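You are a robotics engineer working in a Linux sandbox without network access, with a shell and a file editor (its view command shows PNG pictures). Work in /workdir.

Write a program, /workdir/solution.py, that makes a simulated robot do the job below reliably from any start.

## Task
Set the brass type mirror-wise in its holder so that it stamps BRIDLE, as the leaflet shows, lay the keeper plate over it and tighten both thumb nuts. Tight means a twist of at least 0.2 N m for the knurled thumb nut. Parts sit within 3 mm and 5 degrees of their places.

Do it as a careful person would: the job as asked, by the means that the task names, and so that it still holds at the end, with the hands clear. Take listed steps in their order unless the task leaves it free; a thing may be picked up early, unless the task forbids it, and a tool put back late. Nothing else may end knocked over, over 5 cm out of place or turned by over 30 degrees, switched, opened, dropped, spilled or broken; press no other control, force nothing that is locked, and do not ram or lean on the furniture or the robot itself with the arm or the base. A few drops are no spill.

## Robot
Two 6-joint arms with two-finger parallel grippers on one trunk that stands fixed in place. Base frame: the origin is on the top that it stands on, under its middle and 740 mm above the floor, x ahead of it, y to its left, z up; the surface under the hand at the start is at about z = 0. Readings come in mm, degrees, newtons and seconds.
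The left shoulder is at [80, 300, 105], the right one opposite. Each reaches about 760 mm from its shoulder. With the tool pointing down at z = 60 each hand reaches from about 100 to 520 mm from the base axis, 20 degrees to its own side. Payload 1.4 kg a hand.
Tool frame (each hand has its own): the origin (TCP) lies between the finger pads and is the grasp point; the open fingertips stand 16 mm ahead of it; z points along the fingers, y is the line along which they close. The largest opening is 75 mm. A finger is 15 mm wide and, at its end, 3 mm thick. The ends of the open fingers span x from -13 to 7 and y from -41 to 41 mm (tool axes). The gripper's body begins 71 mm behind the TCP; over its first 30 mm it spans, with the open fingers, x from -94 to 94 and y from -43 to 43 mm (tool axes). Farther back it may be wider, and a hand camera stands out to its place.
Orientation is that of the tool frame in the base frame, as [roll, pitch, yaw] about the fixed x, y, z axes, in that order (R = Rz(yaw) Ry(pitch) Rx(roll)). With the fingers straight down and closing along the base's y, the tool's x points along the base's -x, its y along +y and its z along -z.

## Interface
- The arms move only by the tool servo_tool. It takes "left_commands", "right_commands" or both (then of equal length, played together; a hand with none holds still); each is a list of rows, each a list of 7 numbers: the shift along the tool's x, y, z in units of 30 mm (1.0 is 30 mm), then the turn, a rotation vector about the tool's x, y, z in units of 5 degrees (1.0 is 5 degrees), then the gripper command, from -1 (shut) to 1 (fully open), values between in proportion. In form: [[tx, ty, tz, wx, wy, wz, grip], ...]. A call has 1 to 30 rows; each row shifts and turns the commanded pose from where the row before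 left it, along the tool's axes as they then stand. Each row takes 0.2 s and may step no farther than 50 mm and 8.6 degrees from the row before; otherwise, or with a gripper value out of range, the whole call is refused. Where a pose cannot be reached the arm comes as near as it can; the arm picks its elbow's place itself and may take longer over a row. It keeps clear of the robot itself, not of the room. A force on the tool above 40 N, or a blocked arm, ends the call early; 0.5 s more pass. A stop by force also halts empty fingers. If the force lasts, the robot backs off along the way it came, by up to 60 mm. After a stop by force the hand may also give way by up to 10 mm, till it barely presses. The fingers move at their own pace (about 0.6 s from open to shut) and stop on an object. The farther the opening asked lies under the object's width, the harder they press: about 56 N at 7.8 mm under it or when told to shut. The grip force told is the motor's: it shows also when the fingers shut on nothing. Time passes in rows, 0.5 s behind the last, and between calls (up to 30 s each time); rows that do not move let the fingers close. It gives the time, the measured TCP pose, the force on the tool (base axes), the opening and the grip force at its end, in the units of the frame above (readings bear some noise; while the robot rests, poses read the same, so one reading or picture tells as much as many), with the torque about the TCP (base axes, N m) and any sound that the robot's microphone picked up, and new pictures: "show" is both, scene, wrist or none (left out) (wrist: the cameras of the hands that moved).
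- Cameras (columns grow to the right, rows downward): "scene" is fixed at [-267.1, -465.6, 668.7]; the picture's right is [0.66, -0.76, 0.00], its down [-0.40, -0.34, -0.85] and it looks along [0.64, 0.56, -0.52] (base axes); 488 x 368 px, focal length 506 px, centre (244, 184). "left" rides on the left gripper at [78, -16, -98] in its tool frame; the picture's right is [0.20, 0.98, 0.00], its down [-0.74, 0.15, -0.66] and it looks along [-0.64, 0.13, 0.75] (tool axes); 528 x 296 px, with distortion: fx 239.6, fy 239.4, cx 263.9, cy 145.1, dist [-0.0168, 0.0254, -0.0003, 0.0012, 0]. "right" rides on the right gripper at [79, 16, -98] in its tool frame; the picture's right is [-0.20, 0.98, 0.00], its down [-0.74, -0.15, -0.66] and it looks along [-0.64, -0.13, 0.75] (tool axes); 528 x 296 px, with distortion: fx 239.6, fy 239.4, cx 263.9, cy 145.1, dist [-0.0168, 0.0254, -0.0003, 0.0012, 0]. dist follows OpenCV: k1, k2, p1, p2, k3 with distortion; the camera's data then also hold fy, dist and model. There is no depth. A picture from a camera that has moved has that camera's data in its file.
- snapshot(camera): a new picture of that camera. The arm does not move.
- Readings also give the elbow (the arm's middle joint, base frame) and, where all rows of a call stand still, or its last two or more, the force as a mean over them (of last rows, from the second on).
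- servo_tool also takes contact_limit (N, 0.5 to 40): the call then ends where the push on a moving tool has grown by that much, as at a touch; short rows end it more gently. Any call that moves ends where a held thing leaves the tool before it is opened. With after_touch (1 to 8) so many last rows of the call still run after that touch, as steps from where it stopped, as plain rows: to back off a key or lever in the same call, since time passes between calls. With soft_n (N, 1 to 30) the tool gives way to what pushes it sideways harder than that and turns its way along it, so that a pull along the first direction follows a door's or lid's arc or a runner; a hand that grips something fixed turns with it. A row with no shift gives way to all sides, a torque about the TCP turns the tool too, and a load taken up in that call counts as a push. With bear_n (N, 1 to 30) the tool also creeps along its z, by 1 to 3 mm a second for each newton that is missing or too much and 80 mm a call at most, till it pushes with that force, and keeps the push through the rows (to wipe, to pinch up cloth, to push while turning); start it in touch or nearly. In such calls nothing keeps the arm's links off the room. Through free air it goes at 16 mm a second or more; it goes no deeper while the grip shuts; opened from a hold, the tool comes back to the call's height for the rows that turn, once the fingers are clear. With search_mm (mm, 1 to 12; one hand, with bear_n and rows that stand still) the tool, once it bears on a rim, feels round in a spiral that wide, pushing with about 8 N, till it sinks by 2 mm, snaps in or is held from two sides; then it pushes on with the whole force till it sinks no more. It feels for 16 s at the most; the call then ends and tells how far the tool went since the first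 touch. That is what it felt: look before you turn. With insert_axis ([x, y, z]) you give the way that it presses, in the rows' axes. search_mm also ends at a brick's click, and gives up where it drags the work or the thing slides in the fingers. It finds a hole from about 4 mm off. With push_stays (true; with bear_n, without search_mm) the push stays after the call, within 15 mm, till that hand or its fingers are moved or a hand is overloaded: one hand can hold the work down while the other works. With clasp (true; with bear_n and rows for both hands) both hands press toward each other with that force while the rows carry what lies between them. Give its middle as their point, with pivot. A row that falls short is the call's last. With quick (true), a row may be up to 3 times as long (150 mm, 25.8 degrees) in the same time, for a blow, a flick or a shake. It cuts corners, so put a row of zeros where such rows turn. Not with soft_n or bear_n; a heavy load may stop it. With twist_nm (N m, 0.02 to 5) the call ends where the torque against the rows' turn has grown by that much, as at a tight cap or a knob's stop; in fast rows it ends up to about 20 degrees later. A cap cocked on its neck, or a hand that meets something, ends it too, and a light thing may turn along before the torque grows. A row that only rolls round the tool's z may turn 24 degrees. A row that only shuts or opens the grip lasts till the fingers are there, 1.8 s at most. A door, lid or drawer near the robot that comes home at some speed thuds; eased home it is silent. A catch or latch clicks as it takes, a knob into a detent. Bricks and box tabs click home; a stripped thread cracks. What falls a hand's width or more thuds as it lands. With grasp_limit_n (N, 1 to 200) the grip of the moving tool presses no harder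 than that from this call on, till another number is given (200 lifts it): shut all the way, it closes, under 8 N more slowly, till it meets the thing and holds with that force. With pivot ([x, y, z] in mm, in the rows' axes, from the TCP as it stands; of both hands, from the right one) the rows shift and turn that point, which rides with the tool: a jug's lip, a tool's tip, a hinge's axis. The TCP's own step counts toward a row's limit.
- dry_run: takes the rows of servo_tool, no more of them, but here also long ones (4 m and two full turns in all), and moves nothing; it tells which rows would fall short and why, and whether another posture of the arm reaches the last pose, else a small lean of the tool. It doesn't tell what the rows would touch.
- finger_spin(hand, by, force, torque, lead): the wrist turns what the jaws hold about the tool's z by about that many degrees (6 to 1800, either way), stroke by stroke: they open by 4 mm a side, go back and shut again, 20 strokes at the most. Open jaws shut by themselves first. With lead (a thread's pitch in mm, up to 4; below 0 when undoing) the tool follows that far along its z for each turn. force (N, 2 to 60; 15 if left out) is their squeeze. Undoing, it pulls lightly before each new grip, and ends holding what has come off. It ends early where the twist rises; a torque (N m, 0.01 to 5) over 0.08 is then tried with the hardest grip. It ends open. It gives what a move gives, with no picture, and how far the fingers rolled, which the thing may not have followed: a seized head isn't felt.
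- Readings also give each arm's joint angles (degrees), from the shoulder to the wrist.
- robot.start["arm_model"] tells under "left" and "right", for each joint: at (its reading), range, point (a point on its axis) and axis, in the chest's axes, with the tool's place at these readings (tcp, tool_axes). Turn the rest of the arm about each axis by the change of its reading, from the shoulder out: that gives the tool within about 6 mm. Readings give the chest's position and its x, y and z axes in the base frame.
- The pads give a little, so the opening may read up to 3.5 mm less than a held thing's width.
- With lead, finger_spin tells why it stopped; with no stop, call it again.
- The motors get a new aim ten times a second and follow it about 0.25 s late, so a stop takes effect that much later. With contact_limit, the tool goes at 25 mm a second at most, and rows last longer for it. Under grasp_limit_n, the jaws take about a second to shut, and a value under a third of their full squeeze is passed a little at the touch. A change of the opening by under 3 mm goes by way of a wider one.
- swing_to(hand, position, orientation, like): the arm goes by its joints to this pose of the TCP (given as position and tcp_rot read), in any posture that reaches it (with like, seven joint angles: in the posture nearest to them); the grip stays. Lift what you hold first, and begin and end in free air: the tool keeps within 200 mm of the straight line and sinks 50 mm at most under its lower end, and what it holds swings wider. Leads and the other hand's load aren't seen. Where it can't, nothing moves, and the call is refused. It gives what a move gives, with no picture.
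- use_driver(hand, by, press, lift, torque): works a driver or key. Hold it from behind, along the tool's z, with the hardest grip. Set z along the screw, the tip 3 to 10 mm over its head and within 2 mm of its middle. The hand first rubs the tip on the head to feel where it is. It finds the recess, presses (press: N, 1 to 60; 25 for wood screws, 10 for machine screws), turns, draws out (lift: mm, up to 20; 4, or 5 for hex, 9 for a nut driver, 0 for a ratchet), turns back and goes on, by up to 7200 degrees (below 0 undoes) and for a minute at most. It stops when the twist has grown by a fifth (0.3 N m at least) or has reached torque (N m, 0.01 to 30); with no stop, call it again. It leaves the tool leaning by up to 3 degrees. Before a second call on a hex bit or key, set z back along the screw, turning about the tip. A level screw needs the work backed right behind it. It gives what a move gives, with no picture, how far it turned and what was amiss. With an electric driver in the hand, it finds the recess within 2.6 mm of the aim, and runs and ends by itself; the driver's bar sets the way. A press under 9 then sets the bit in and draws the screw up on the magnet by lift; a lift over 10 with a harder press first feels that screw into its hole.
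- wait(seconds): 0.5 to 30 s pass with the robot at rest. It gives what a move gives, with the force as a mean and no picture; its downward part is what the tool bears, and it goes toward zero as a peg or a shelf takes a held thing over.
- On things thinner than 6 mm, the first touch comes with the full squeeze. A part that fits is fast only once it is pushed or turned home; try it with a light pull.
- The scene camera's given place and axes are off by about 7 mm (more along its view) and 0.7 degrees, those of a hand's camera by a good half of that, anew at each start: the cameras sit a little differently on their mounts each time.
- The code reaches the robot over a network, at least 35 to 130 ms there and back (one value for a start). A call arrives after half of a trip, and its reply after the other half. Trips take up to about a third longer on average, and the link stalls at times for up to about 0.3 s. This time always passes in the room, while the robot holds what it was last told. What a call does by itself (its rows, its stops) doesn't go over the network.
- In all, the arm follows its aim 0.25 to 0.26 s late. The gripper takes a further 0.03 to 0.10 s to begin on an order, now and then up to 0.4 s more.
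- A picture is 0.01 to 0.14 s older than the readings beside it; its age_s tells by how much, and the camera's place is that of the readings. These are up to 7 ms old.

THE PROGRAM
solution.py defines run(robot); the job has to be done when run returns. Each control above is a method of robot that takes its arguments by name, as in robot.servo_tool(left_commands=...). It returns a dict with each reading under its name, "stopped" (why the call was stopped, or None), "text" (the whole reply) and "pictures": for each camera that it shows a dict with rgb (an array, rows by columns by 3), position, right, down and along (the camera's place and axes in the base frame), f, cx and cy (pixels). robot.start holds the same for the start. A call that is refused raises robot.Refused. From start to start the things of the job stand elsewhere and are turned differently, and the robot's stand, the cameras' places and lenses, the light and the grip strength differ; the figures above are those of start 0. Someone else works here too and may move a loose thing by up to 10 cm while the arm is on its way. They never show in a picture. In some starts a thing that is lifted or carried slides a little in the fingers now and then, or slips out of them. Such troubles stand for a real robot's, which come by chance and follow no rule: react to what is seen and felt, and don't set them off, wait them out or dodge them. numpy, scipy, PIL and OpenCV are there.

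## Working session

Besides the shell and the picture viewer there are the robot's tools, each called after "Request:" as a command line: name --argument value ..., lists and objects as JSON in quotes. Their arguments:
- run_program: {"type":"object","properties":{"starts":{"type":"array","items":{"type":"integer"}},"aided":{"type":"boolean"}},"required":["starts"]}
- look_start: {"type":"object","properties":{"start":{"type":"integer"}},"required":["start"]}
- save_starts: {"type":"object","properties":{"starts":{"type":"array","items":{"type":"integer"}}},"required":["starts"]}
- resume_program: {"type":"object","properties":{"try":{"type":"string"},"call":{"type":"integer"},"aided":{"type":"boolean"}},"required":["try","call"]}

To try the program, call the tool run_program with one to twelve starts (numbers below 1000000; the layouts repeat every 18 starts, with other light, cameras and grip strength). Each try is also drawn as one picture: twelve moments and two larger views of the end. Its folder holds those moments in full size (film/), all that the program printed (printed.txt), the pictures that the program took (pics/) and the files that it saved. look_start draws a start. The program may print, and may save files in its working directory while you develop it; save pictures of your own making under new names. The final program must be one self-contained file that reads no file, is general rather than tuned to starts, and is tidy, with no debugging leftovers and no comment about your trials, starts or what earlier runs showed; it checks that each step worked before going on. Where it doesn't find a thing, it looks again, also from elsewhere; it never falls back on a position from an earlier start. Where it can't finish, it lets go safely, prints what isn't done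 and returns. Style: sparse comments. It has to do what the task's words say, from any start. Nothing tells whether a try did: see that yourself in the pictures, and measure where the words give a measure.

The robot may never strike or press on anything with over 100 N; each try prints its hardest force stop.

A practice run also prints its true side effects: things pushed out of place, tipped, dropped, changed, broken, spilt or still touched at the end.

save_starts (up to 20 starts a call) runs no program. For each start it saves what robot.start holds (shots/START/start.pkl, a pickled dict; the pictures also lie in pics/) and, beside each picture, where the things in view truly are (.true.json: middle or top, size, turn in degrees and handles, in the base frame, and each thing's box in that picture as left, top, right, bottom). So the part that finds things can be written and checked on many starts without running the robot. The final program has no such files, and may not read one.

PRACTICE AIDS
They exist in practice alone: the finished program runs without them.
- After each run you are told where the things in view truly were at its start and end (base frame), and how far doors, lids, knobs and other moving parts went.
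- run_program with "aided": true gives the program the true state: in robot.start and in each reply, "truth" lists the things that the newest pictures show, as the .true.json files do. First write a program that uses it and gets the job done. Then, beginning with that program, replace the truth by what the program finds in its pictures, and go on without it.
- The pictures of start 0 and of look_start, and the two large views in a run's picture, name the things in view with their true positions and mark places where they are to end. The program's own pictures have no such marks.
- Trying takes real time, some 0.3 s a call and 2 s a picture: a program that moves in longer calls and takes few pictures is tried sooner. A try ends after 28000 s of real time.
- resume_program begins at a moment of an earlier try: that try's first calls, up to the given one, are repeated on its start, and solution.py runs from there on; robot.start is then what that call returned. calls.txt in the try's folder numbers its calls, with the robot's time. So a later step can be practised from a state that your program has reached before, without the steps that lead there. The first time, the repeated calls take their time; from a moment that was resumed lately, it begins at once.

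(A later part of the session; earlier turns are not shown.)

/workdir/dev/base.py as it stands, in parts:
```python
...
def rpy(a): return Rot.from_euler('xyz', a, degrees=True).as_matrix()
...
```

View /workdir/runs/003_start0/film.png

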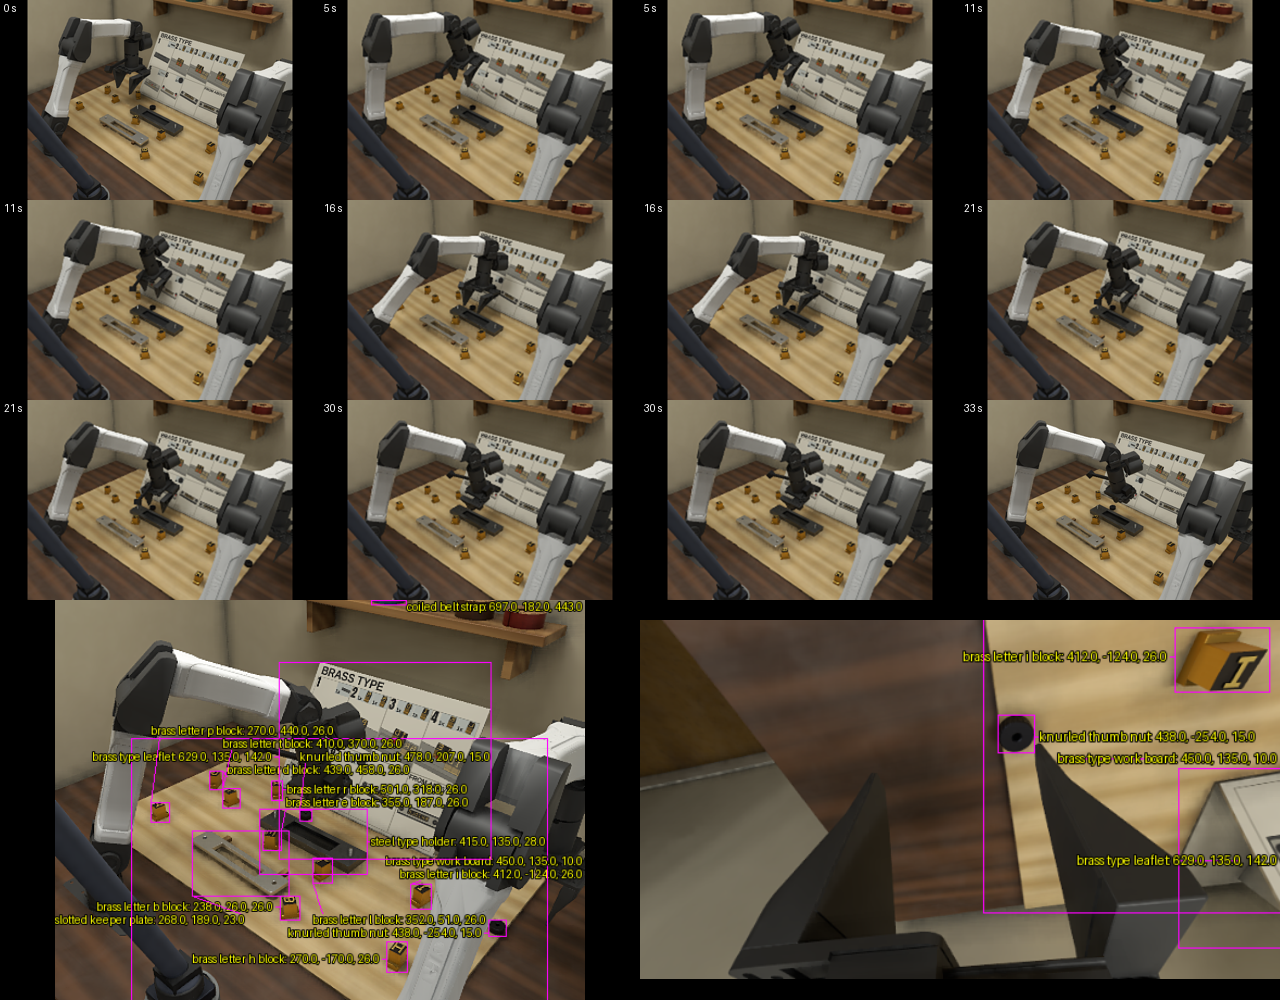

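```bash
cd /workdir; cat > dev/mont.py <<'E'
import sys, cv2, numpy as np
def montage(ims, out, cols=2, scale=1.0, rot=False):
    ims=[cv2.resize(i[::-1,::-1] if rot else i,None,fx=scale,fy=scale,interpolation=cv2.INTER_CUBIC) for i in ims]
    h=max(i.shape[0] for i in ims); w=max(i.shape[1] for i in ims)
    rows=(len(ims)+cols-1)//cols
    M=np.zeros((rows*h,cols*w,3),np.uint8)
    for k,i in enumerate(ims):
        if i.ndim==2: i=np.dstack([i]*3)
        M[k//cols*h:k//cols*h+i.shape[0],k%cols*w:k%cols*w+i.shape[1]]=i
    cv2.imwrite(out,M)
if __name__=='__main__':
    out,cols,scale,rot=sys.argv[1],int(sys.argv[2]),float(sys.argv[3]),int(sys.argv[4])
    montage([cv2.imread(f) for f in sys.argv[5:]],out,cols,scale,rot)
E
P=runs/003_start0/pics; python3 dev/mont.py pics/m.png 2 1.5 1 $P/009_left.png $P/011_left.png $P/014_left.png $P/016_left.png;  python3 dev/mont.py pics/m2.png 2 1.5 1 $P/018_left.png $P/023_left.png $P/028_left.png $P/030_left.png $P/033_left.png $P/036_left.png
```

```text
(no output)
```

View /workdir/pics/m.png

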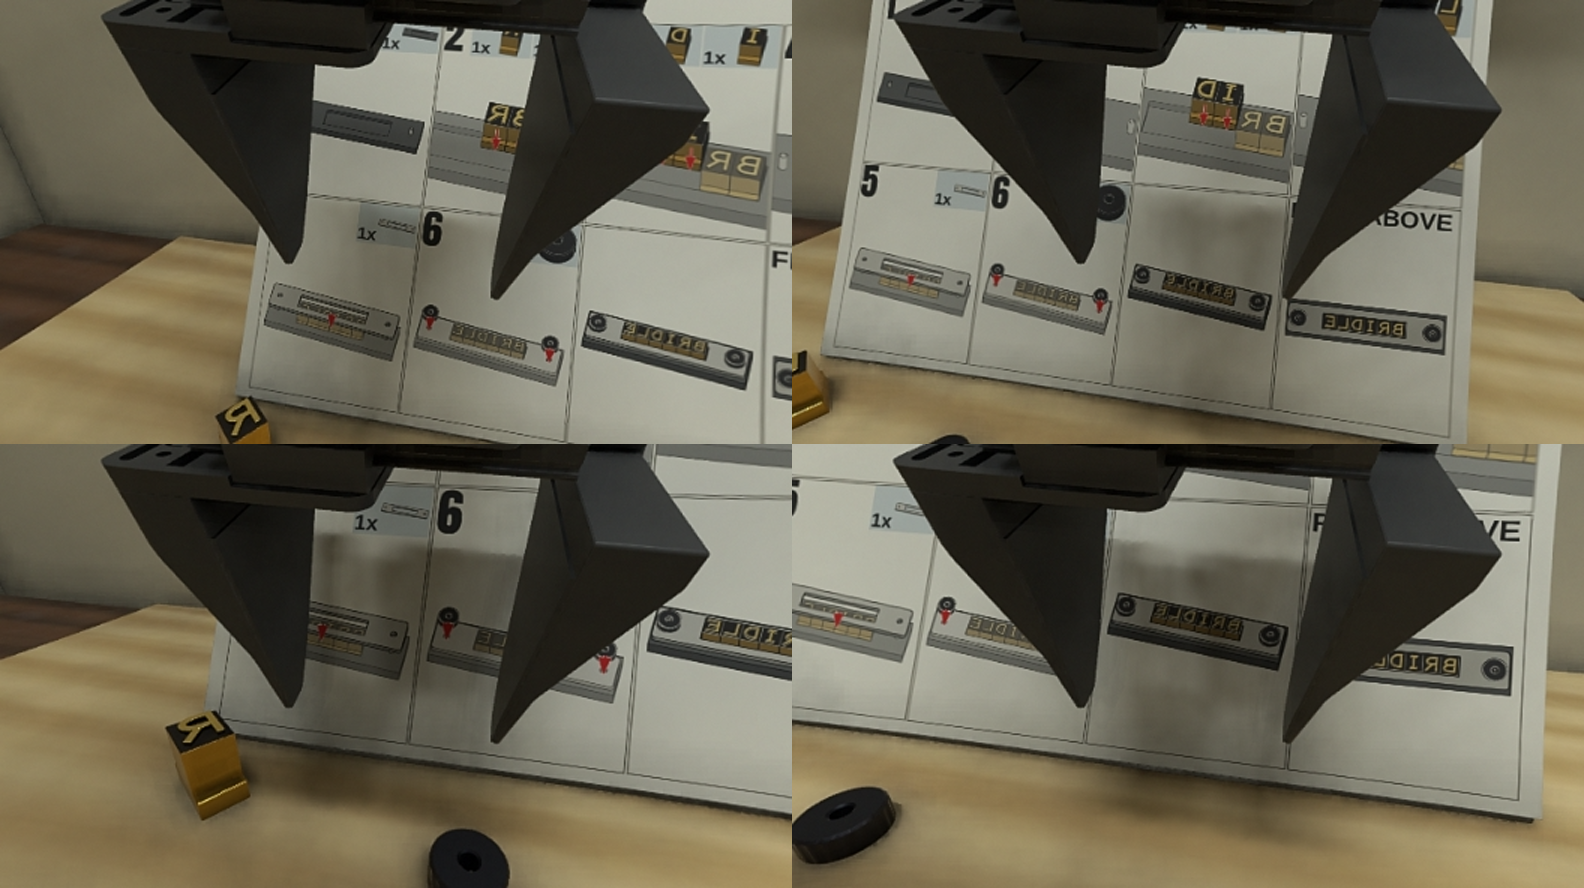

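View /workdir/pics/m2.png

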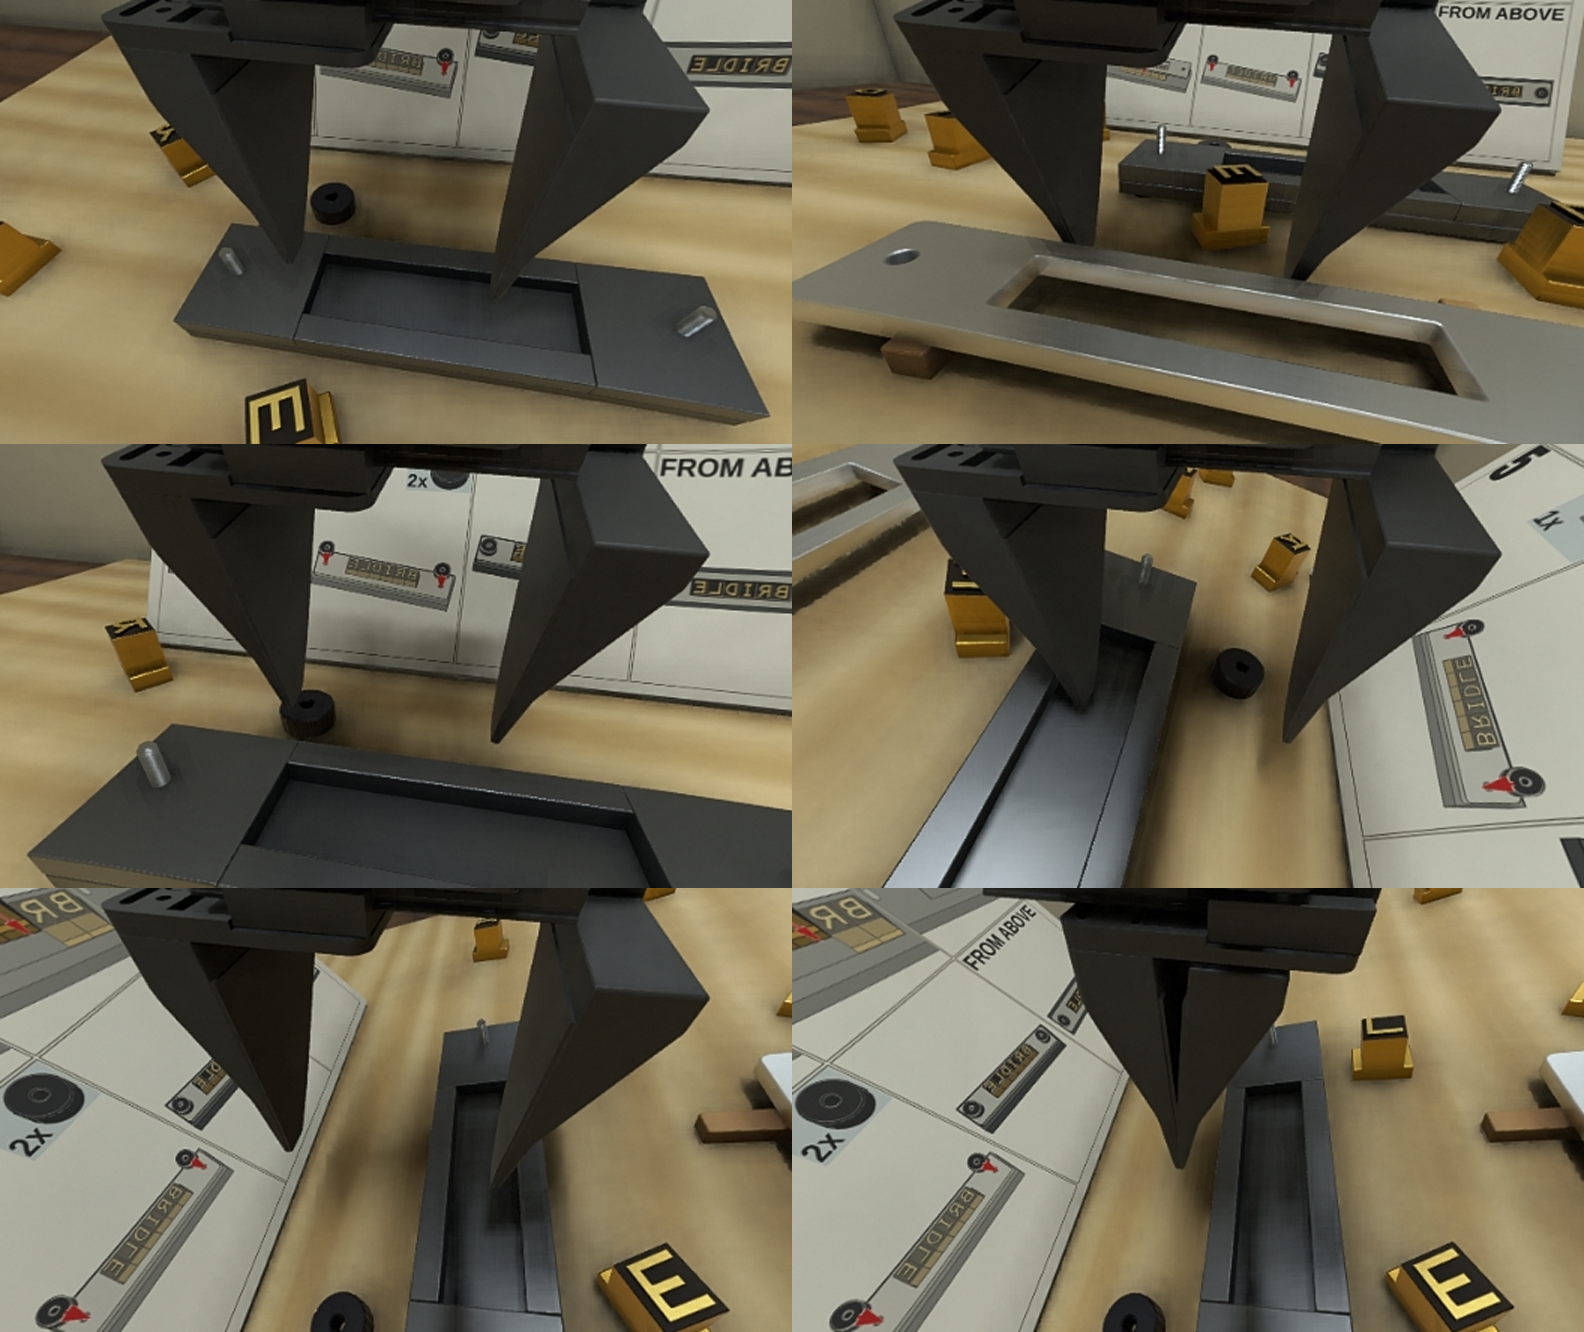

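```bash
cd /workdir; cat > dev/kin0.py <<'E'
import sys; sys.path.insert(0,'dev')
from base import *
d=pickle.load(open('shots/0/start.pkl','rb'))
def fk(m,q,chest=np.array([0,0,104.9])):
    R=np.eye(3); t=np.zeros(3)
    for j in range(7):
        a=np.array(m['axis'][j],float)
        if not a.any(): continue
        a/=np.linalg.norm(a); p=np.array(m['point'][j])
        Rj=Rot.from_rotvec(a*np.radians(q[j]-m['at'][j])).as_matrix()
        t=t+R@(p-Rj@p); R=R@Rj
    return R@np.array(m['tcp'])+t+chest, R@np.array(m['tool_axes']).T
if __name__=='__main__':
  np.set_printoptions(precision=2)
  for i in range(13):
    r=pickle.load(open(f'runs/003_start0/a{i}.pkl','rb')); l=r['last']
    p,R=fk(d['arm_model']['left'],l['left_joint angles'])
    Rr=rpy(l['left_tcp_rot']); pic=r['pictures']['left']
    C=np.array([pic['right'],pic['down'],pic['along']]).T
    print(p-l['left_position'],np.degrees(Rot.from_matrix(R@Rr.T).as_rotvec()), Rr.T@(pic['position']-l['left_position']), np.degrees(Rot.from_matrix(Rr.T@C).as_rotvec()), pic['age_s'])
  for side in ('left','right'):
    m=d['arm_model'][side]
    q0=[0,0,0,90,90,90,0]
    print(side,fk(m,q0))
    R=np.eye(3); t=np.zeros(3)
    for j in range(7):
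        a=np.array(m['axis'][j],float)
        if not a.any(): continue
        a/=np.linalg.norm(a); p=np.array(m['point'][j])
        print(j,R@p+t,R@a)
        Rj=Rot.from_rotvec(a*np.radians(q0[j]-m['at'][j])).as_matrix()
        t=t+R@(p-Rj@p); R=R@Rj
  print(r['truth'])
  for s in range(18):
    e=pickle.load(open(f'shots/{s}/start.pkl','rb'))
    o=[]
    for side in('left','right'):
        pic=e['pictures'][side]; Rr=rpy(e[side+'_tcp_rot']); C=np.array([pic['right'],pic['down'],pic['along']]).T
        o+=[Rr.T@(pic['position']-e[side+'_position']), pic['f'],pic['cx'],pic['cy']]
    print(s,*o,e['chest position'],e['arm_model']['left']['point'][0])
E
python3 dev/kin0.py | cut -c1-600
```

```text
[-0.08  0.3  -0.1 ] [-0.05  0.03  0.07] [ 78.89 -17.74 -97.55] [-34.39 -27.98  74.76] 0.095
[-0.21  0.06 -0.32] [-0.03  0.04 -0.08] [ 78.82 -17.83 -97.79] [-34.43 -28.04  74.71] 0.118
[-0.42  0.18 -0.39] [-0.01  0.05  0.04] [ 80.24 -17.47 -96.77] [-34.2  -27.45  74.97] 0.109
[ 0.11  0.14 -0.06] [ 0.06 -0.07  0.09] [ 78.93 -17.86 -97.91] [-34.51 -27.88  74.69] 0.09
[-0.24 -0.11  0.3 ] [-0.1  -0.02 -0.06] [ 78.7  -17.66 -98.  ] [-34.3  -28.07  74.73] 0.094
[ 0.15  0.3  -0.58] [0.1 0.  0.1] [ 78.83 -18.03 -97.97] [-34.5  -27.93  74.68] 0.1
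[-0.42  0.05 -0.33] [ 0.01  0.07 -0.02] [ 78.92 -17.61 -97.78] [-34.35 -27.95  74.7 ] 0.116
[-0.49 -0.02 -0.48] [-0.    0.07 -0.02] [ 79.   -17.87 -97.49] [-34.5  -28.02  74.6 ] 0.107
[ 0.03 -0.19 -0.05] [ 0.05 -0.02 -0.03] [ 78.93 -18.39 -97.93] [-34.44 -28.    74.74] 0.099
[-0.24  0.44 -0.15] [0.09 0.01 0.  ] [ 77.65 -18.01 -97.16] [-34.4  -28.02  74.69] 0.091
[-0.1   0.33 -0.24] [0.08 0.06 0.09] [ 80.05 -16.73 -97.48] [-34.51 -27.98  74.47] 0.091
[ 0.36 -0.14 -0.08] [ 0.05 -0.03 -0.06] [ 77.2  -16.   -97.84] [-34.39 -27.9   74.72] 0.115
[0.09 0.33 0.24] [ 0.06 -0.05  0.04] [ 77.06 -16.5  -97.9 ] [-34.35 -27.89  74.7 ] 0.105
left (array([280.94, 299.98, 188.67]), array([[-1., -0., -0.],
       [-0.,  1., -0.],
       [ 0., -0., -1.]]))
0 [ 60.  300.  -40.9] [ 0.  0. -1.]
1 [ 80.   299.94  -0.  ] [-0.  1.  0.]
3 [ 80.02 300.01 264.07] [-0.  1. -0.]
4 [324.96 300.03 324.04] [-0.  1.  0.]
5 [364.48 299.99 250.03] [ 1.  0. -0.]
6 [325.01 299.97 214.73] [0. 0. 1.]
right (array([ 281.  , -300.04,  188.59]), array([[-1.,  0., -0.],
       [ 0.,  1., -0.],
       [ 0., -0., -1.]]))
0 [  60.  -300.   -40.9] [0. 0. 1.]
1 [  80.   -299.93    0.  ] [-0.  1.  0.]
3 [  79.98 -300.    263.99] [-0.  1. -0.]
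4 [ 324.97 -299.92  323.96] [-0.  1. -0.]
5 [ 364.51 -299.96  250.01] [-1. -0.  0.]
6 [ 325.04 -300.03  214.7 ] [-0. -0. -1.]
[{'name': 'brass letter b block', 'centre': [238.0, 26.0, 26.0], 'size': [20.0, 32.0, 34.0], 'yaw': 53.0, 'tilt': 0, 'foot_top_z': [9.0, 43.0]}, {'name': 'brass letter r block', 'centre': [501.0, 318.0, 26.0], 'size': [20.0, 32.0, 34.0], 'yaw': -38.0, 'tilt': 0, 'foot_top_z': [9.0, 43.0]}, {'name': 'brass letter i block', 'centre': [412.0, -124.0, 26.0], 'size': [20.0, 32.0, 34.0], 'yaw': 80.0, 'tilt': 0, 'foot_top_z': [9.0, 43.0]}, {'name': 'brass letter d block', 'centre': [439.0, 458.0, 26.0], 'size': [20.0, 32.0, 34.0], 'yaw': -64.0, 'tilt': 0, 'foot_top_z': [9.0, 43.0]}, {'name': 'brass l
0 [ 78.41 -17.79 -98.13] 239.6 263.9 145.1 [ 78.72  16.35 -98.03] 239.6 263.9 145.1 [0.1, 0.1, 104.9] [60.0, 300.0, -40.9]
1 [ 79.32 -15.02 -98.02] 239.6 263.9 145.1 [ 78.38  15.91 -98.46] 239.6 263.9 145.1 [0.1, 0.1, 104.8] [60.0, 300.0, -40.9]
2 [ 79.77 -16.68 -97.78] 239.6 263.9 145.1 [ 78.35  15.92 -98.24] 239.6 263.9 145.1 [-0.1, -0.1, 105.0] [60.0, 300.0, -40.9]
3 [ 78.65 -14.91 -98.06] 239.6 263.9 145.1 [ 78.75  16.12 -98.43] 239.6 263.9 145.1 [-0.2, 0.2, 104.9] [60.0, 300.0, -40.9]
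4 [ 78.33 -17.36 -98.05] 239.6 263.9 145.1 [ 78.58  16.61 -98.23] 239.6 263.9 145.1 [0.0, -0.1, 105.0] [60.0, 300.0, -40.9]
5 [ 79.63 -17.24 -97.61] 239.6 263.9 145.1 [ 78.48  16.41 -98.23] 239.6 263.9 145.1 [0.0, -0.2, 104.9] [60.0, 300.0, -40.9]
6 [ 79.63 -16.25 -98.12] 239.6 263.9 145.1 [ 78.7   16.38 -98.13] 239.6 263.9 145.1 [0.0, -0.2, 105.1] [60.0, 300.0, -40.9]
7 [ 79.17 -15.05 -97.78] 239.6 263.9 145.1 [ 78.66  16.28 -98.49] 239.6 263.9 145.1 [0.2, -0.1, 105.0] [60.0, 300.0, -40.9]
8 [ 78.5  -15.11 -97.76] 239.6 263.9 145.1 [ 78.68  16.31 -98.26] 239.6 263.9 145.1 [0.1, 0.2, 105.1] [60.0, 300.0, -40.9]
9 [ 77.35 -15.78 -97.99] 239.6 263.9 145.1 [ 78.68  16.39 -98.33] 239.6 263.9 145.1 [-0.0, -0.1, 104.9] [60.0, 300.0, -40.9]
10 [ 78.28 -17.09 -98.  ] 239.6 263.9 145.1 [ 79.47  16.51 -97.83] 239.6 263.9 145.1 [0.0, -0.0, 105.2] [60.0, 300.0, -40.9]
11 [ 77.62 -14.98 -97.86] 239.6 263.9 145.1 [ 78.76  16.28 -98.29] 239.6 263.9 145.1 [-0.1, 0.0, 105.1] [60.0, 300.0, -40.9]
12 [ 78.41 -17.38 -98.03] 239.6 263.9 145.1 [ 78.63  16.42 -98.3 ] 239.6 263.9 145.1 [0.0, 0.2, 104.9] [60.0, 300.0, -40.9]
13 [ 77.3  -16.78 -97.84] 239.6 263.9 145.1 [ 78.5   16.39 -98.37] 239.6 263.9 145.1 [0.1, 0.1, 104.9] [60.0, 300.0, -40.9]
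14 [ 78.46 -14.82 -97.25] 239.6 263.9 145.1 [ 78.53  16.35 -98.17] 239.6 263.9 145.1 [-0.0, 0.1, 104.9] [60.0, 300.0, -40.9]
15 [ 78.77 -15.11 -97.89] 239.6 263.9 145.1 [ 78.68  16.08 -98.23] 239.6 263.9 145.1 [-0.0, 0.0, 105.1] [60.0, 300.0, -40.9]
16 [ 79.22 -15.54 -97.98] 239.6 263.9 145.1 [ 78.38  16.28 -98.13] 239.6 263.9 145.1 [-0.1, -0.1, 105.1] [60.0, 300.0, -40.9]
17 [ 78.57 -15.08 -97.9 ] 239.6 263.9 145.1 [ 78.63  15.98 -98.09] 239.6 263.9 145.1 [-0.1, -0.2, 105.1] [60.0, 300.0, -40.9]
```

```bash
cd /workdir; cat > dev/base.py <<'E'
import numpy as np, cv2, pickle
from scipy.spatial.transform import Rotation as Rot
np.set_printoptions(precision=2, suppress=True, linewidth=200)

def rot(axis, deg):
    c, s = np.cos(np.radians(deg)), np.sin(np.radians(deg))
    i, j = {'x': (1, 2), 'y': (2, 0), 'z': (0, 1)}[axis]
    R = np.eye(3); R[i, i] = R[j, j] = c; R[i, j] = -s; R[j, i] = s
    return R
def rpy(a): return rot('z', a[2]) @ rot('y', a[1]) @ rot('x', a[0])
DOWN = np.diag([-1., 1., -1.])
def pose(p, R=np.eye(3)):
    T = np.eye(4); T[:3, :3] = R; T[:3, 3] = p
    return T
inv = np.linalg.inv
def rv(R): return np.degrees(Rot.from_matrix(R[:3, :3]).as_rotvec())
LO = np.array([-148, -88, 2, -88, 2, -118.]); HI = np.array([173, 118, 175, 88, 178, 118.])
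def fk(q, sg):
    A = rot('z', -sg * q[0]); th = q[1] + q[2] + q[3] - 180
    W = np.array([60, 300 * sg, 105]) + A @ (np.array([20, 0, 0]) + rot('y', q[1]) @ [0, 0, 264] + rot('y', q[1] + q[2] - 90) @ [245, 0, 60] + rot('y', th) @ [0, 0, -74])
    R = A @ rot('y', th) @ rot('x', sg * (q[4] - 90)) @ rot('z', sg * q[5]) @ DOWN
    return pose(W + R @ [44, 0, 166.3], R)
def ik(T, sg):
    R = T[:3, :3]; W = T[:3, 3] - R @ [44, 0, 166.3] - [60, 300 * sg, 105]
    az = np.degrees(np.arctan2(W[1], W[0]))
    M = rot('z', -az) @ R @ DOWN
    th = np.degrees(np.arctan2(M[0, 2], M[2, 2])); s5 = np.degrees(np.arcsin(-M[1, 2])); s6 = np.degrees(np.arctan2(M[1, 0], M[1, 1]))
    J = np.array([np.hypot(W[0], W[1]) - 20, 0, W[2]]) - rot('y', th) @ [0, 0, -74]
    d = np.hypot(J[0], J[2]); l2 = np.hypot(245, 60)
    c = (d * d - 264 ** 2 - l2 ** 2) / (2 * 264 * l2)
    if abs(c) > 1: return None
    e = np.arccos(c)
    q2 = np.degrees(np.arctan2(J[0], J[2]) - np.arctan2(l2 * np.sin(e), 264 + l2 * np.cos(e)))
    q3 = np.degrees(e + np.arctan2(60, 245))
    return np.array([-sg * az, q2, q3, th + 180 - q2 - q3, 90 + sg * s5, sg * s6])
def ok(q, m=3): return q is not None and (q > LO + m).all() and (q < HI - m).all()
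def tool(p, yaw, sg, lean=0):
    az = np.degrees(np.arctan2(p[1] - 300 * sg, p[0] - 60))
    return pose(p, rot('z', az) @ rot('y', -lean) @ rot('z', yaw - az) @ DOWN)
def least_lean(p, yaw, sg, lo=0):
    for lean in range(lo, 50, 2):
        T = tool(p, yaw, sg, lean)
        if ok(ik(T, sg)): return T
class Arm:
    def __init__(s, robot, side):
        s.robot, s.side, s.grip = robot, side, 1.0
        s.sg = 1 if side == 'left' else -1
        s.take(robot.start); s.cmd = s.T.copy(); s.log = []
    def take(s, r):
        s.r = r
        s.T = pose(r[s.side + '_position'], rpy(r[s.side + '_tcp_rot']))
    def row(s, T):
        D = inv(s.cmd) @ T; s.cmd = T
        return [float(x) for x in (*(D[:3, 3] / 30), *(rv(D) / 5), s.grip)]
    def send(s, rows, **kw):
        for i in range(0, len(rows), 30):
            r = s.robot.servo_tool(**{s.side + '_commands': rows[i:i + 30]}, **kw)
            s.take(r)
        s.log.append(dict(cmd=s.cmd, T=s.T, r={k: v for k, v in r.items() if k not in ('pictures', 'truth')}))
        return r
    def go(s, T, rest=1, **kw):
        q0, q1 = ik(s.cmd, s.sg), ik(T, s.sg)
        n = int(max(1, np.ceil(np.linalg.norm(T[:3, 3] - s.cmd[:3, 3]) / 35), np.ceil(np.linalg.norm(rv(inv(s.cmd) @ T)) / 6.5)))
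        rows = [s.row(fk(q0 + (q1 - q0) * (i + 1) / n, s.sg)) for i in range(n)]
        rows += [s.row(s.cmd) for _ in range(rest)]
        r = s.send(rows, **kw)
        if r['stopped']: print('stopped', r['stopped'])
        return r
    def snap(s, name):
        r = s.robot.snapshot(camera=s.side)
        pickle.dump(dict(r, T=s.T, cmd=s.cmd, side=s.side, last={k: v for k, v in s.r.items() if k != 'pictures'}), open(name + '.pkl', 'wb'))
        return r
E
cat dev/base.py > solution.py; cat >> solution.py <<'E'
def run(robot):
    L = Arm(robot, 'left'); R = Arm(robot, 'right')
    n = [0]
    def view(A, at, yaw, h, back=20, lean=0, tag='v'):
        p = np.array([at[0], at[1], 0.]) + rot('z', yaw) @ [back, 0, 0] + [0, 0, h]
        T = least_lean(p, yaw, A.sg, lean)
        if T is None: print('no', at, yaw, h); return
        A.go(T); A.snap('%s%02d' % (tag, n[0])); print(n[0], at, yaw, h, ik(T, A.sg), ik(A.T, A.sg) - ik(A.cmd, A.sg)); n[0] += 1
    for yaw, h, at in [(0, 110, (415, 135)), (-45, 100, (415, 135)), (-90, 100, (415, 135)), (-90, 80, (415, 200)), (-90, 75, (415, 90)), (-130, 90, (415, 135)), (45, 90, (415, 135)), (85, 90, (415, 135)), (85, 75, (415, 60)), (85, 75, (415, 200)),
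                       (0, 75, (415, 200)), (0, 75, (415, 70)), (0, 100, (285, 185)), (60, 80, (285, 185)), (-90, 90, (285, 185)), (-90, 70, (285, 260)), (-90, 70, (285, 130)),
                       (0, 70, (355, 187)), (0, 70, (352, 51)), (0, 70, (238, 26)), (0, 70, (270, 440)), (0, 70, (410, 370)), (0, 70, (439, 458)), (0, 70, (501, 318)), (0, 70, (478, 207))]:
        view(L, at, yaw, h)
    L.go(tool([380, 200, 90], -90, 1))
    for ax in range(3):
        for sgn in (1, -1):
            out = []
            for i in range(8):
                T = L.cmd.copy(); T[ax, 3] += sgn * 1.0
                L.go(T, rest=0); out.append(L.T[:3, 3] - L.cmd[:3, 3])
            print(ax, sgn, np.array(out).T)
    L.go(tool([300, 400, 120], 0, 1))
    for yaw, h, at in [(0, 70, (412, -124)), (0, 70, (270, -170)), (0, 70, (438, -254)), (40, 110, (415, 135)), (90, 90, (415, 100))]:
        view(R, at, yaw, h)
    pickle.dump((L.log, R.log), open('log.pkl', 'wb'))
E
python3 -c "
exec(open('dev/base.py').read())
for sg in (1,-1):
  q=np.array([10,20,80,70,100,30.]); print(ik(fk(q,sg),sg))
print(fk([0.39, 25.62, 76.07, 79.02, 89.6, 0.41],1), fk([0.37, 26.58, 73.15, 82.14, 89.62, 0.45],-1))
"
```

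```text
[ 10.  20.  80.  70. 100.  30.]
[ 10.  20.  80.  70. 100.  30.]
[[ -1.    -0.    -0.01 399.24]
 [ -0.     1.    -0.01 296.21]
 [  0.01  -0.01  -1.   112.43]
 [  0.     0.     0.     1.  ]] [[  -1.      0.     -0.03  397.91]
 [   0.      1.      0.01 -296.37]
 [   0.03    0.01   -1.    120.1 ]
 [   0.      0.      0.      1.  ]]
```

Request:
run_program --starts '[0]' --aided true

```text
start 0: the program ran to its end; ended at 120 s after 110 calls; force stops 0; side effects: none; picture: runs/004_start0/film.png
truly, at the start (base frame, mm): brass letter b block middle [238.0, 26.0, 26.0], turned 53.0 degrees; brass letter r block middle [501.0, 318.0, 26.0], turned -38.0 degrees; brass letter i block middle [412.0, -124.0, 26.0], turned 80.0 degrees; brass letter d block middle [439.0, 458.0, 26.0], turned -64.0 degrees; brass letter l block middle [352.0, 51.0, 26.0], turned 85.0 degrees; brass letter e block middle [355.0, 187.0, 26.0], turned 27.0 degrees; slotted keeper plate middle [285.0, 185.0, 23.0], turned -90.0 degrees; knurled thumb nut middle [478.0, 207.0, 15.0], turned -5.0 degrees; knurled thumb nut middle [438.0, -254.0, 15.0], turned 26.0 degrees; brass letter t block middle [410.0, 370.0, 26.0], turned -97.0 degrees; steel type holder middle [415.0, 135.0, 28.0], turned -90.0 degrees; brass type work board middle [450.0, 135.0, 10.0], turned -90.0 degrees; brass letter h block middle [270.0, -170.0, 26.0], turned -84.0 degrees; brass letter p block middle [270.0, 440.0, 26.0], turned -95.0 degrees; brass type leaflet middle [629.0, 135.0, 142.0], turned -90.0 degrees
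truly, at the end (base frame, mm): brass letter b block middle [238.0, 26.0, 26.0], turned 53.0 degrees; brass letter r block middle [501.0, 318.0, 26.0], turned -38.0 degrees; brass letter i block middle [412.0, -124.0, 26.0], turned 80.0 degrees; brass letter d block middle [439.0, 458.0, 26.0], turned -64.0 degrees; brass letter l block middle [352.0, 51.0, 26.0], turned 84.0 degrees; brass letter e block middle [355.0, 187.0, 26.0], turned 27.0 degrees; slotted keeper plate middle [285.0, 185.0, 23.0], turned -90.0 degrees; knurled thumb nut middle [478.0, 207.0, 15.0], turned -5.0 degrees; knurled thumb nut middle [438.0, -254.0, 15.0], turned 26.0 degrees; steel type holder middle [415.0, 135.0, 28.0], turned -90.0 degrees; brass type work board middle [450.0, 135.0, 10.0], turned -90.0 degrees; brass letter p block middle [270.0, 440.0, 26.0], turned -95.0 degrees; brass letter t block middle [410.0, 370.0, 26.0], turned -97.0 degrees; brass type leaflet middle [626.0, 20.0, 142.0], turned -86.0 degrees; brass letter h block middle [270.0, -170.0, 26.0], turned -84.0 degrees
 0.38 -0.02  0.07]
13 (285, 185) 60 80 [ 13.05  -0.8  115.69  65.11  90.    73.05] [ 0.08  0.24 -0.14  0.47  0.18 -0.22]
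14 (285, 185) -90 90 [ 38.5    3.95 108.5   67.56  90.   -51.5 ] [-0.06 -0.22  0.22  0.02 -0.14  0.34]
15 (285, 260) -90 70 [ 24.81  -3.82 120.9   62.92  90.   -65.19] [-0.19  0.3  -0.15  0.57  0.11 -0.09]
16 (285, 130) -90 70 [ 46.12  12.66 103.06  64.28  90.   -43.88] [ 0.21  0.1  -0.26 -0.13 -0.28  0.21]
17 (355, 187) 0 70 [17.47 23.85 88.16 68.   90.   17.47] [ 0.29 -0.38  0.29  0.12  0.1  -0.01]
18 (352, 51) 0 70 [34.97 37.91 66.53 75.56 90.   34.97] [ 0.17 -1.21  1.72 -1.1  -0.32 -0.03]
19 (238, 26) 0 70 [48.55 21.46 91.52 67.02 90.   48.55] [-0.03  0.53 -0.45  0.6  -0.47 -0.13]
20 (270, 440) 0 70 [-27.06   9.07 107.38  63.55  90.   -27.06] [-0.09  0.17  0.36 -0.01  0.94  0.01]
21 (410, 370) 0 70 [-9.6  34.09 72.69 73.21 90.   -9.6 ] [-0.14 -0.38  0.87 -1.09  0.6  -0.24]
22 (439, 458) 0 70 [-19.63  49.35  46.82  83.83  90.   -19.63] [-0.05 -0.57  0.8  -0.76  0.88  0.05]
23 (501, 318) 0 70 [-2.03 53.93 37.68 82.4  90.02 -2.04] [-0.12 -1.88  2.37 -0.8   0.05 -0.01]
24 (478, 207) 0 70 [10.89 51.03 43.22 81.75 89.92 10.9 ] [-0.56  0.01  0.45 -0.23  0.61  0.21]
0 1 [[-1.6 -2.6 -1.8 -2.4 -2.6 -1.9 -2.5 -1.8]
 [ 1.7  1.7  0.8  0.4  1.2  0.5  0.1 -0. ]
 [-1.3 -1.3  0.2 -0.3 -0.5  0.4  0.   0.6]]
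0 -1 [[-1.   0.3 -1.  -1.  -1.4 -0.5 -0.4 -0.7]
 [ 0.5  0.5  0.1  1.4  0.7  0.7  1.5  1.1]
 [ 0.8 -0.1 -1.5 -0.9 -1.5 -1.6 -1.6 -1.3]]
1 1 [[-0.9 -0.8 -1.2 -1.6 -0.8 -0.9 -0.3 -1. ]
 [ 0.3  0.5 -0.2 -0.6 -0.  -1.1 -0.4 -0.4]
 [-1.9 -2.  -2.3 -2.2 -2.  -2.  -1.5 -1.9]]
1 -1 [[-0.7 -1.  -1.5 -1.4 -0.6 -0.1 -0.3 -0.5]
 [ 0.1  1.2  1.1  2.1  1.9  1.1  1.3  2.2]
 [-2.1 -2.  -1.9 -1.9 -0.8  0.1  0.2  0.1]]
2 1 [[-0.6  0.3  0.4  0.4  0.1  0.8 -0.2 -0.1]
 [ 1.9  1.2  1.   1.   1.1  1.   0.7  0.3]
 [-0.8 -0.6 -0.4 -0.9 -1.8  0.  -0.5 -0.8]]
2 -1 [[ 0.3  0.1 -0.3 -0.1 -0.7 -0.9 -0.5  0.2]
 [ 0.1  0.2  0.3  1.4  0.9  0.2  0.2 -0.2]
 [ 0.1  0.4  1.4  1.1  0.7  0.9  1.8  2.2]]
25 (412, -124) 0 70 [22.93 42.91 58.14 78.95 90.   22.93] [-0.27 -0.21  0.16  0.21 -0.39 -0.37]
26 (270, -170) 0 70 [ 25.38   8.13 108.47  63.4   90.    25.38] [ 0.06  0.5   0.03 -0.21 -0.26 -0.24]
27 (438, -254) 0 70 [ 5.94 40.71 61.87 77.42 90.    5.94] [-0.04 -0.52  0.76 -0.54 -0.07  0.06]
28 (415, 135) 40 110 [49.54 62.04 17.2  66.76 89.51  9.69] [ 0.07 -0.2   1.39 -0.51 -0.03 -0.02]
29 (415, 100) 90 90 [ 52.96  58.05  27.58  70.4   91.29 -37.31] [-0.06  0.38 -0.68 -0.04 -0.18  0.12]
```

```bash
cd /workdir; ls runs; cat runs/004_start0/printed.txt
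```

```text
002_start1
003_start0
004_start0
0 (415, 135) 0 110 [21.43 38.57 55.81 81.63 89.84 21.44] [-0.33  0.1  -0.41 -0.09 -0.4  -0.49]
1 (415, 135) -45 100 [ 27.74  41.35  53.65  83.    90.06 -17.26] [-0.18 -0.3   0.03 -0.11 -0.16  0.23]
2 (415, 135) -90 100 [ 32.82  34.86  64.65  80.49  90.   -57.18] [-0.24  0.43 -0.3   0.49 -0.16  0.06]
3 (415, 200) -90 80 [ 24.8   26.94  81.38  71.68  90.   -65.2 ] [-0.01  0.48 -0.5   0.73  0.11  0.19]
4 (415, 90) -90 75 [ 37.66  41.98  58.58  79.43  90.   -52.34] [ 0.08 -0.24 -0.19 -0.06 -0.13 -0.01]
5 (415, 135) -130 90 [ 34.29  24.18  83.11  72.71  90.   -95.71] [ 0.04  0.53 -0.55  0.62  0.06  0.14]
6 (415, 135) 45 90 [16.66 33.47 69.14 77.39 90.   61.66] [ 0.13 -0.55  0.24 -0.31  0.11 -0.27]
7 (415, 135) 85 90 [ 15.68  22.94  84.87  72.19  90.   100.68] [-0.04  0.55 -0.38  0.34  0.01 -0.24]
8 (415, 60) 85 75 [ 26.05  29.47  78.74  71.79  90.   111.05] [-0.13 -0.61  0.8  -0.04 -0.16 -0.13]
9 (415, 200) 85 75 [ 5.74 20.59 91.56 67.84 90.   90.74] [-0.21  0.4  -0.32  0.63  0.19 -0.01]
10 (415, 200) 0 75 [13.42 36.9  67.04 76.06 90.   13.42] [-0.11 -0.44  0.38 -0.45  0.02  0.09]
11 (415, 70) 0 75 [28.73 49.41 45.3  83.3  89.9  28.73] [-0.   -0.78  0.9  -0.59 -0.26 -0.12]
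12 (285, 185) 0 100 [ 21.7    8.74 100.86  70.41  90.    21.7 ] [-0.13  0.18 -0.25  0.38 -0.02  0.07]
13 (285, 185) 60 80 [ 13.05  -0.8  115.69  65.11  90.    73.05] [ 0.08  0.24 -0.14  0.47  0.18 -0.22]
14 (285, 185) -90 90 [ 38.5    3.95 108.5   67.56  90.   -51.5 ] [-0.06 -0.22  0.22  0.02 -0.14  0.34]
15 (285, 260) -90 70 [ 24.81  -3.82 120.9   62.92  90.   -65.19] [-0.19  0.3  -0.15  0.57  0.11 -0.09]
16 (285, 130) -90 70 [ 46.12  12.66 103.06  64.28  90.   -43.88] [ 0.21  0.1  -0.26 -0.13 -0.28  0.21]
17 (355, 187) 0 70 [17.47 23.85 88.16 68.   90.   17.47] [ 0.29 -0.38  0.29  0.12  0.1  -0.01]
18 (352, 51) 0 70 [34.97 37.91 66.53 75.56 90.   34.97] [ 0.17 -1.21  1.72 -1.1  -0.32 -0.03]
19 (238, 26) 0 70 [48.55 21.46 91.52 67.02 90.   48.55] [-0.03  0.53 -0.45  0.6  -0.47 -0.13]
20 (270, 440) 0 70 [-27.06   9.07 107.38  63.55  90.   -27.06] [-0.09  0.17  0.36 -0.01  0.94  0.01]
21 (410, 370) 0 70 [-9.6  34.09 72.69 73.21 90.   -9.6 ] [-0.14 -0.38  0.87 -1.09  0.6  -0.24]
22 (439, 458) 0 70 [-19.63  49.35  46.82  83.83  90.   -19.63] [-0.05 -0.57  0.8  -0.76  0.88  0.05]
23 (501, 318) 0 70 [-2.03 53.93 37.68 82.4  90.02 -2.04] [-0.12 -1.88  2.37 -0.8   0.05 -0.01]
24 (478, 207) 0 70 [10.89 51.03 43.22 81.75 89.92 10.9 ] [-0.56  0.01  0.45 -0.23  0.61  0.21]
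0 1 [[-1.6 -2.6 -1.8 -2.4 -2.6 -1.9 -2.5 -1.8]
 [ 1.7  1.7  0.8  0.4  1.2  0.5  0.1 -0. ]
 [-1.3 -1.3  0.2 -0.3 -0.5  0.4  0.   0.6]]
0 -1 [[-1.   0.3 -1.  -1.  -1.4 -0.5 -0.4 -0.7]
 [ 0.5  0.5  0.1  1.4  0.7  0.7  1.5  1.1]
 [ 0.8 -0.1 -1.5 -0.9 -1.5 -1.6 -1.6 -1.3]]
1 1 [[-0.9 -0.8 -1.2 -1.6 -0.8 -0.9 -0.3 -1. ]
 [ 0.3  0.5 -0.2 -0.6 -0.  -1.1 -0.4 -0.4]
 [-1.9 -2.  -2.3 -2.2 -2.  -2.  -1.5 -1.9]]
1 -1 [[-0.7 -1.  -1.5 -1.4 -0.6 -0.1 -0.3 -0.5]
 [ 0.1  1.2  1.1  2.1  1.9  1.1  1.3  2.2]
 [-2.1 -2.  -1.9 -1.9 -0.8  0.1  0.2  0.1]]
2 1 [[-0.6  0.3  0.4  0.4  0.1  0.8 -0.2 -0.1]
 [ 1.9  1.2  1.   1.   1.1  1.   0.7  0.3]
 [-0.8 -0.6 -0.4 -0.9 -1.8  0.  -0.5 -0.8]]
2 -1 [[ 0.3  0.1 -0.3 -0.1 -0.7 -0.9 -0.5  0.2]
 [ 0.1  0.2  0.3  1.4  0.9  0.2  0.2 -0.2]
 [ 0.1  0.4  1.4  1.1  0.7  0.9  1.8  2.2]]
25 (412, -124) 0 70 [22.93 42.91 58.14 78.95 90.   22.93] [-0.27 -0.21  0.16  0.21 -0.39 -0.37]
26 (270, -170) 0 70 [ 25.38   8.13 108.47  63.4   90.    25.38] [ 0.06  0.5   0.03 -0.21 -0.26 -0.24]
27 (438, -254) 0 70 [ 5.94 40.71 61.87 77.42 90.    5.94] [-0.04 -0.52  0.76 -0.54 -0.07  0.06]
28 (415, 135) 40 110 [49.54 62.04 17.2  66.76 89.51  9.69] [ 0.07 -0.2   1.39 -0.51 -0.03 -0.02]
29 (415, 100) 90 90 [ 52.96  58.05  27.58  70.4   91.29 -37.31] [-0.06  0.38 -0.68 -0.04 -0.18  0.12]
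```

```bash
cd /workdir; cat > dev/mp.py <<'E'
import sys,pickle; sys.path.insert(0,'dev')
from mont import *
out,cols,scale,run=sys.argv[1],int(sys.argv[2]),float(sys.argv[3]),sys.argv[4]
ims=[]
for n in sys.argv[5:]:
    r=pickle.load(open(f'{run}/{n}.pkl','rb')); im=list(r['pictures'].values())[0]['rgb'][::-1,::-1,::-1].copy()
    cv2.putText(im,n,(4,14),0,0.5,(0,255,255),1); ims.append(im)
montage(ims,out,cols,scale)
E
python3 dev/mp.py pics/m.png 3 1 runs/004_start0 v00 v02 v03 v04 v06 v07 v08 v10 v11 v12 v13 v15; python3 - <<'E'
import pickle
for i in range(30):
    r=pickle.load(open(f'/workdir/runs/004_start0/v{i:02d}.pkl','rb'))
    print(i,[(t['centre'],t['yaw']) for t in r['truth'] if 'leaflet' in t['name']], r['last']['time_s'],end='; ')
E
```

```text
0 [([629.0, 135.0, 142.0], -90.0)] 1.8; 1 [([629.0, 135.0, 142.0], -90.0)] 4.1; 2 [([629.0, 135.0, 142.0], -90.0)] 6.4; 3 [([629.0, 135.0, 142.0], -90.0)] 7.7; 4 [([629.0, 135.0, 142.0], -90.0)] 9.5; 5 [([629.0, 135.0, 142.0], -90.0)] 11.8; 6 [([629.0, 135.0, 142.0], -90.0)] 18.1; 7 [([629.0, 135.0, 142.0], -90.0)] 20.4; 8 [([629.0, 135.0, 142.0], -90.0)] 21.9; 9 [([629.0, 135.0, 142.0], -90.0)] 23.7; 10 [([629.0, 135.0, 142.0], -90.0)] 27.4; 11 [([629.0, 135.0, 142.0], -90.0)] 29.2; 12 [([629.0, 135.0, 142.0], -90.0)] 31.3; 13 [([629.0, 135.0, 142.0], -90.0)] 34.3; 14 [([629.0, 135.0, 142.0], -90.0)] 40.1; 15 [([629.0, 135.0, 142.0], -90.0)] 41.6; 16 [([629.0, 135.0, 142.0], -90.0)] 43.4; 17 [([629.0, 135.0, 142.0], -90.0)] 47.2; 18 [([629.0, 135.0, 142.0], -90.0)] 48.9; 19 [([629.0, 135.0, 142.0], -90.0)] 50.6; 20 [([629.0, 135.0, 142.0], -90.0)] 54.0; 21 [([629.0, 135.0, 142.0], -90.0)] 55.9; 22 [([629.0, 135.0, 142.0], -90.0)] 57.4; 23 [([632.0, 133.0, 142.0], -91.0)] 59.3; 24 [([630.0, 48.0, 142.0], -88.0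)] 61.0; 25 [([626.0, 20.0, 142.0], -86.0)] 109.6; 26 [([626.0, 20.0, 142.0], -86.0)] 111.6; 27 [([626.0, 20.0, 142.0], -86.0)] 113.7; 28 [([626.0, 20.0, 142.0], -86.0)] 117.0; 29 [([626.0, 20.0, 142.0], -86.0)] 119.5; 
```

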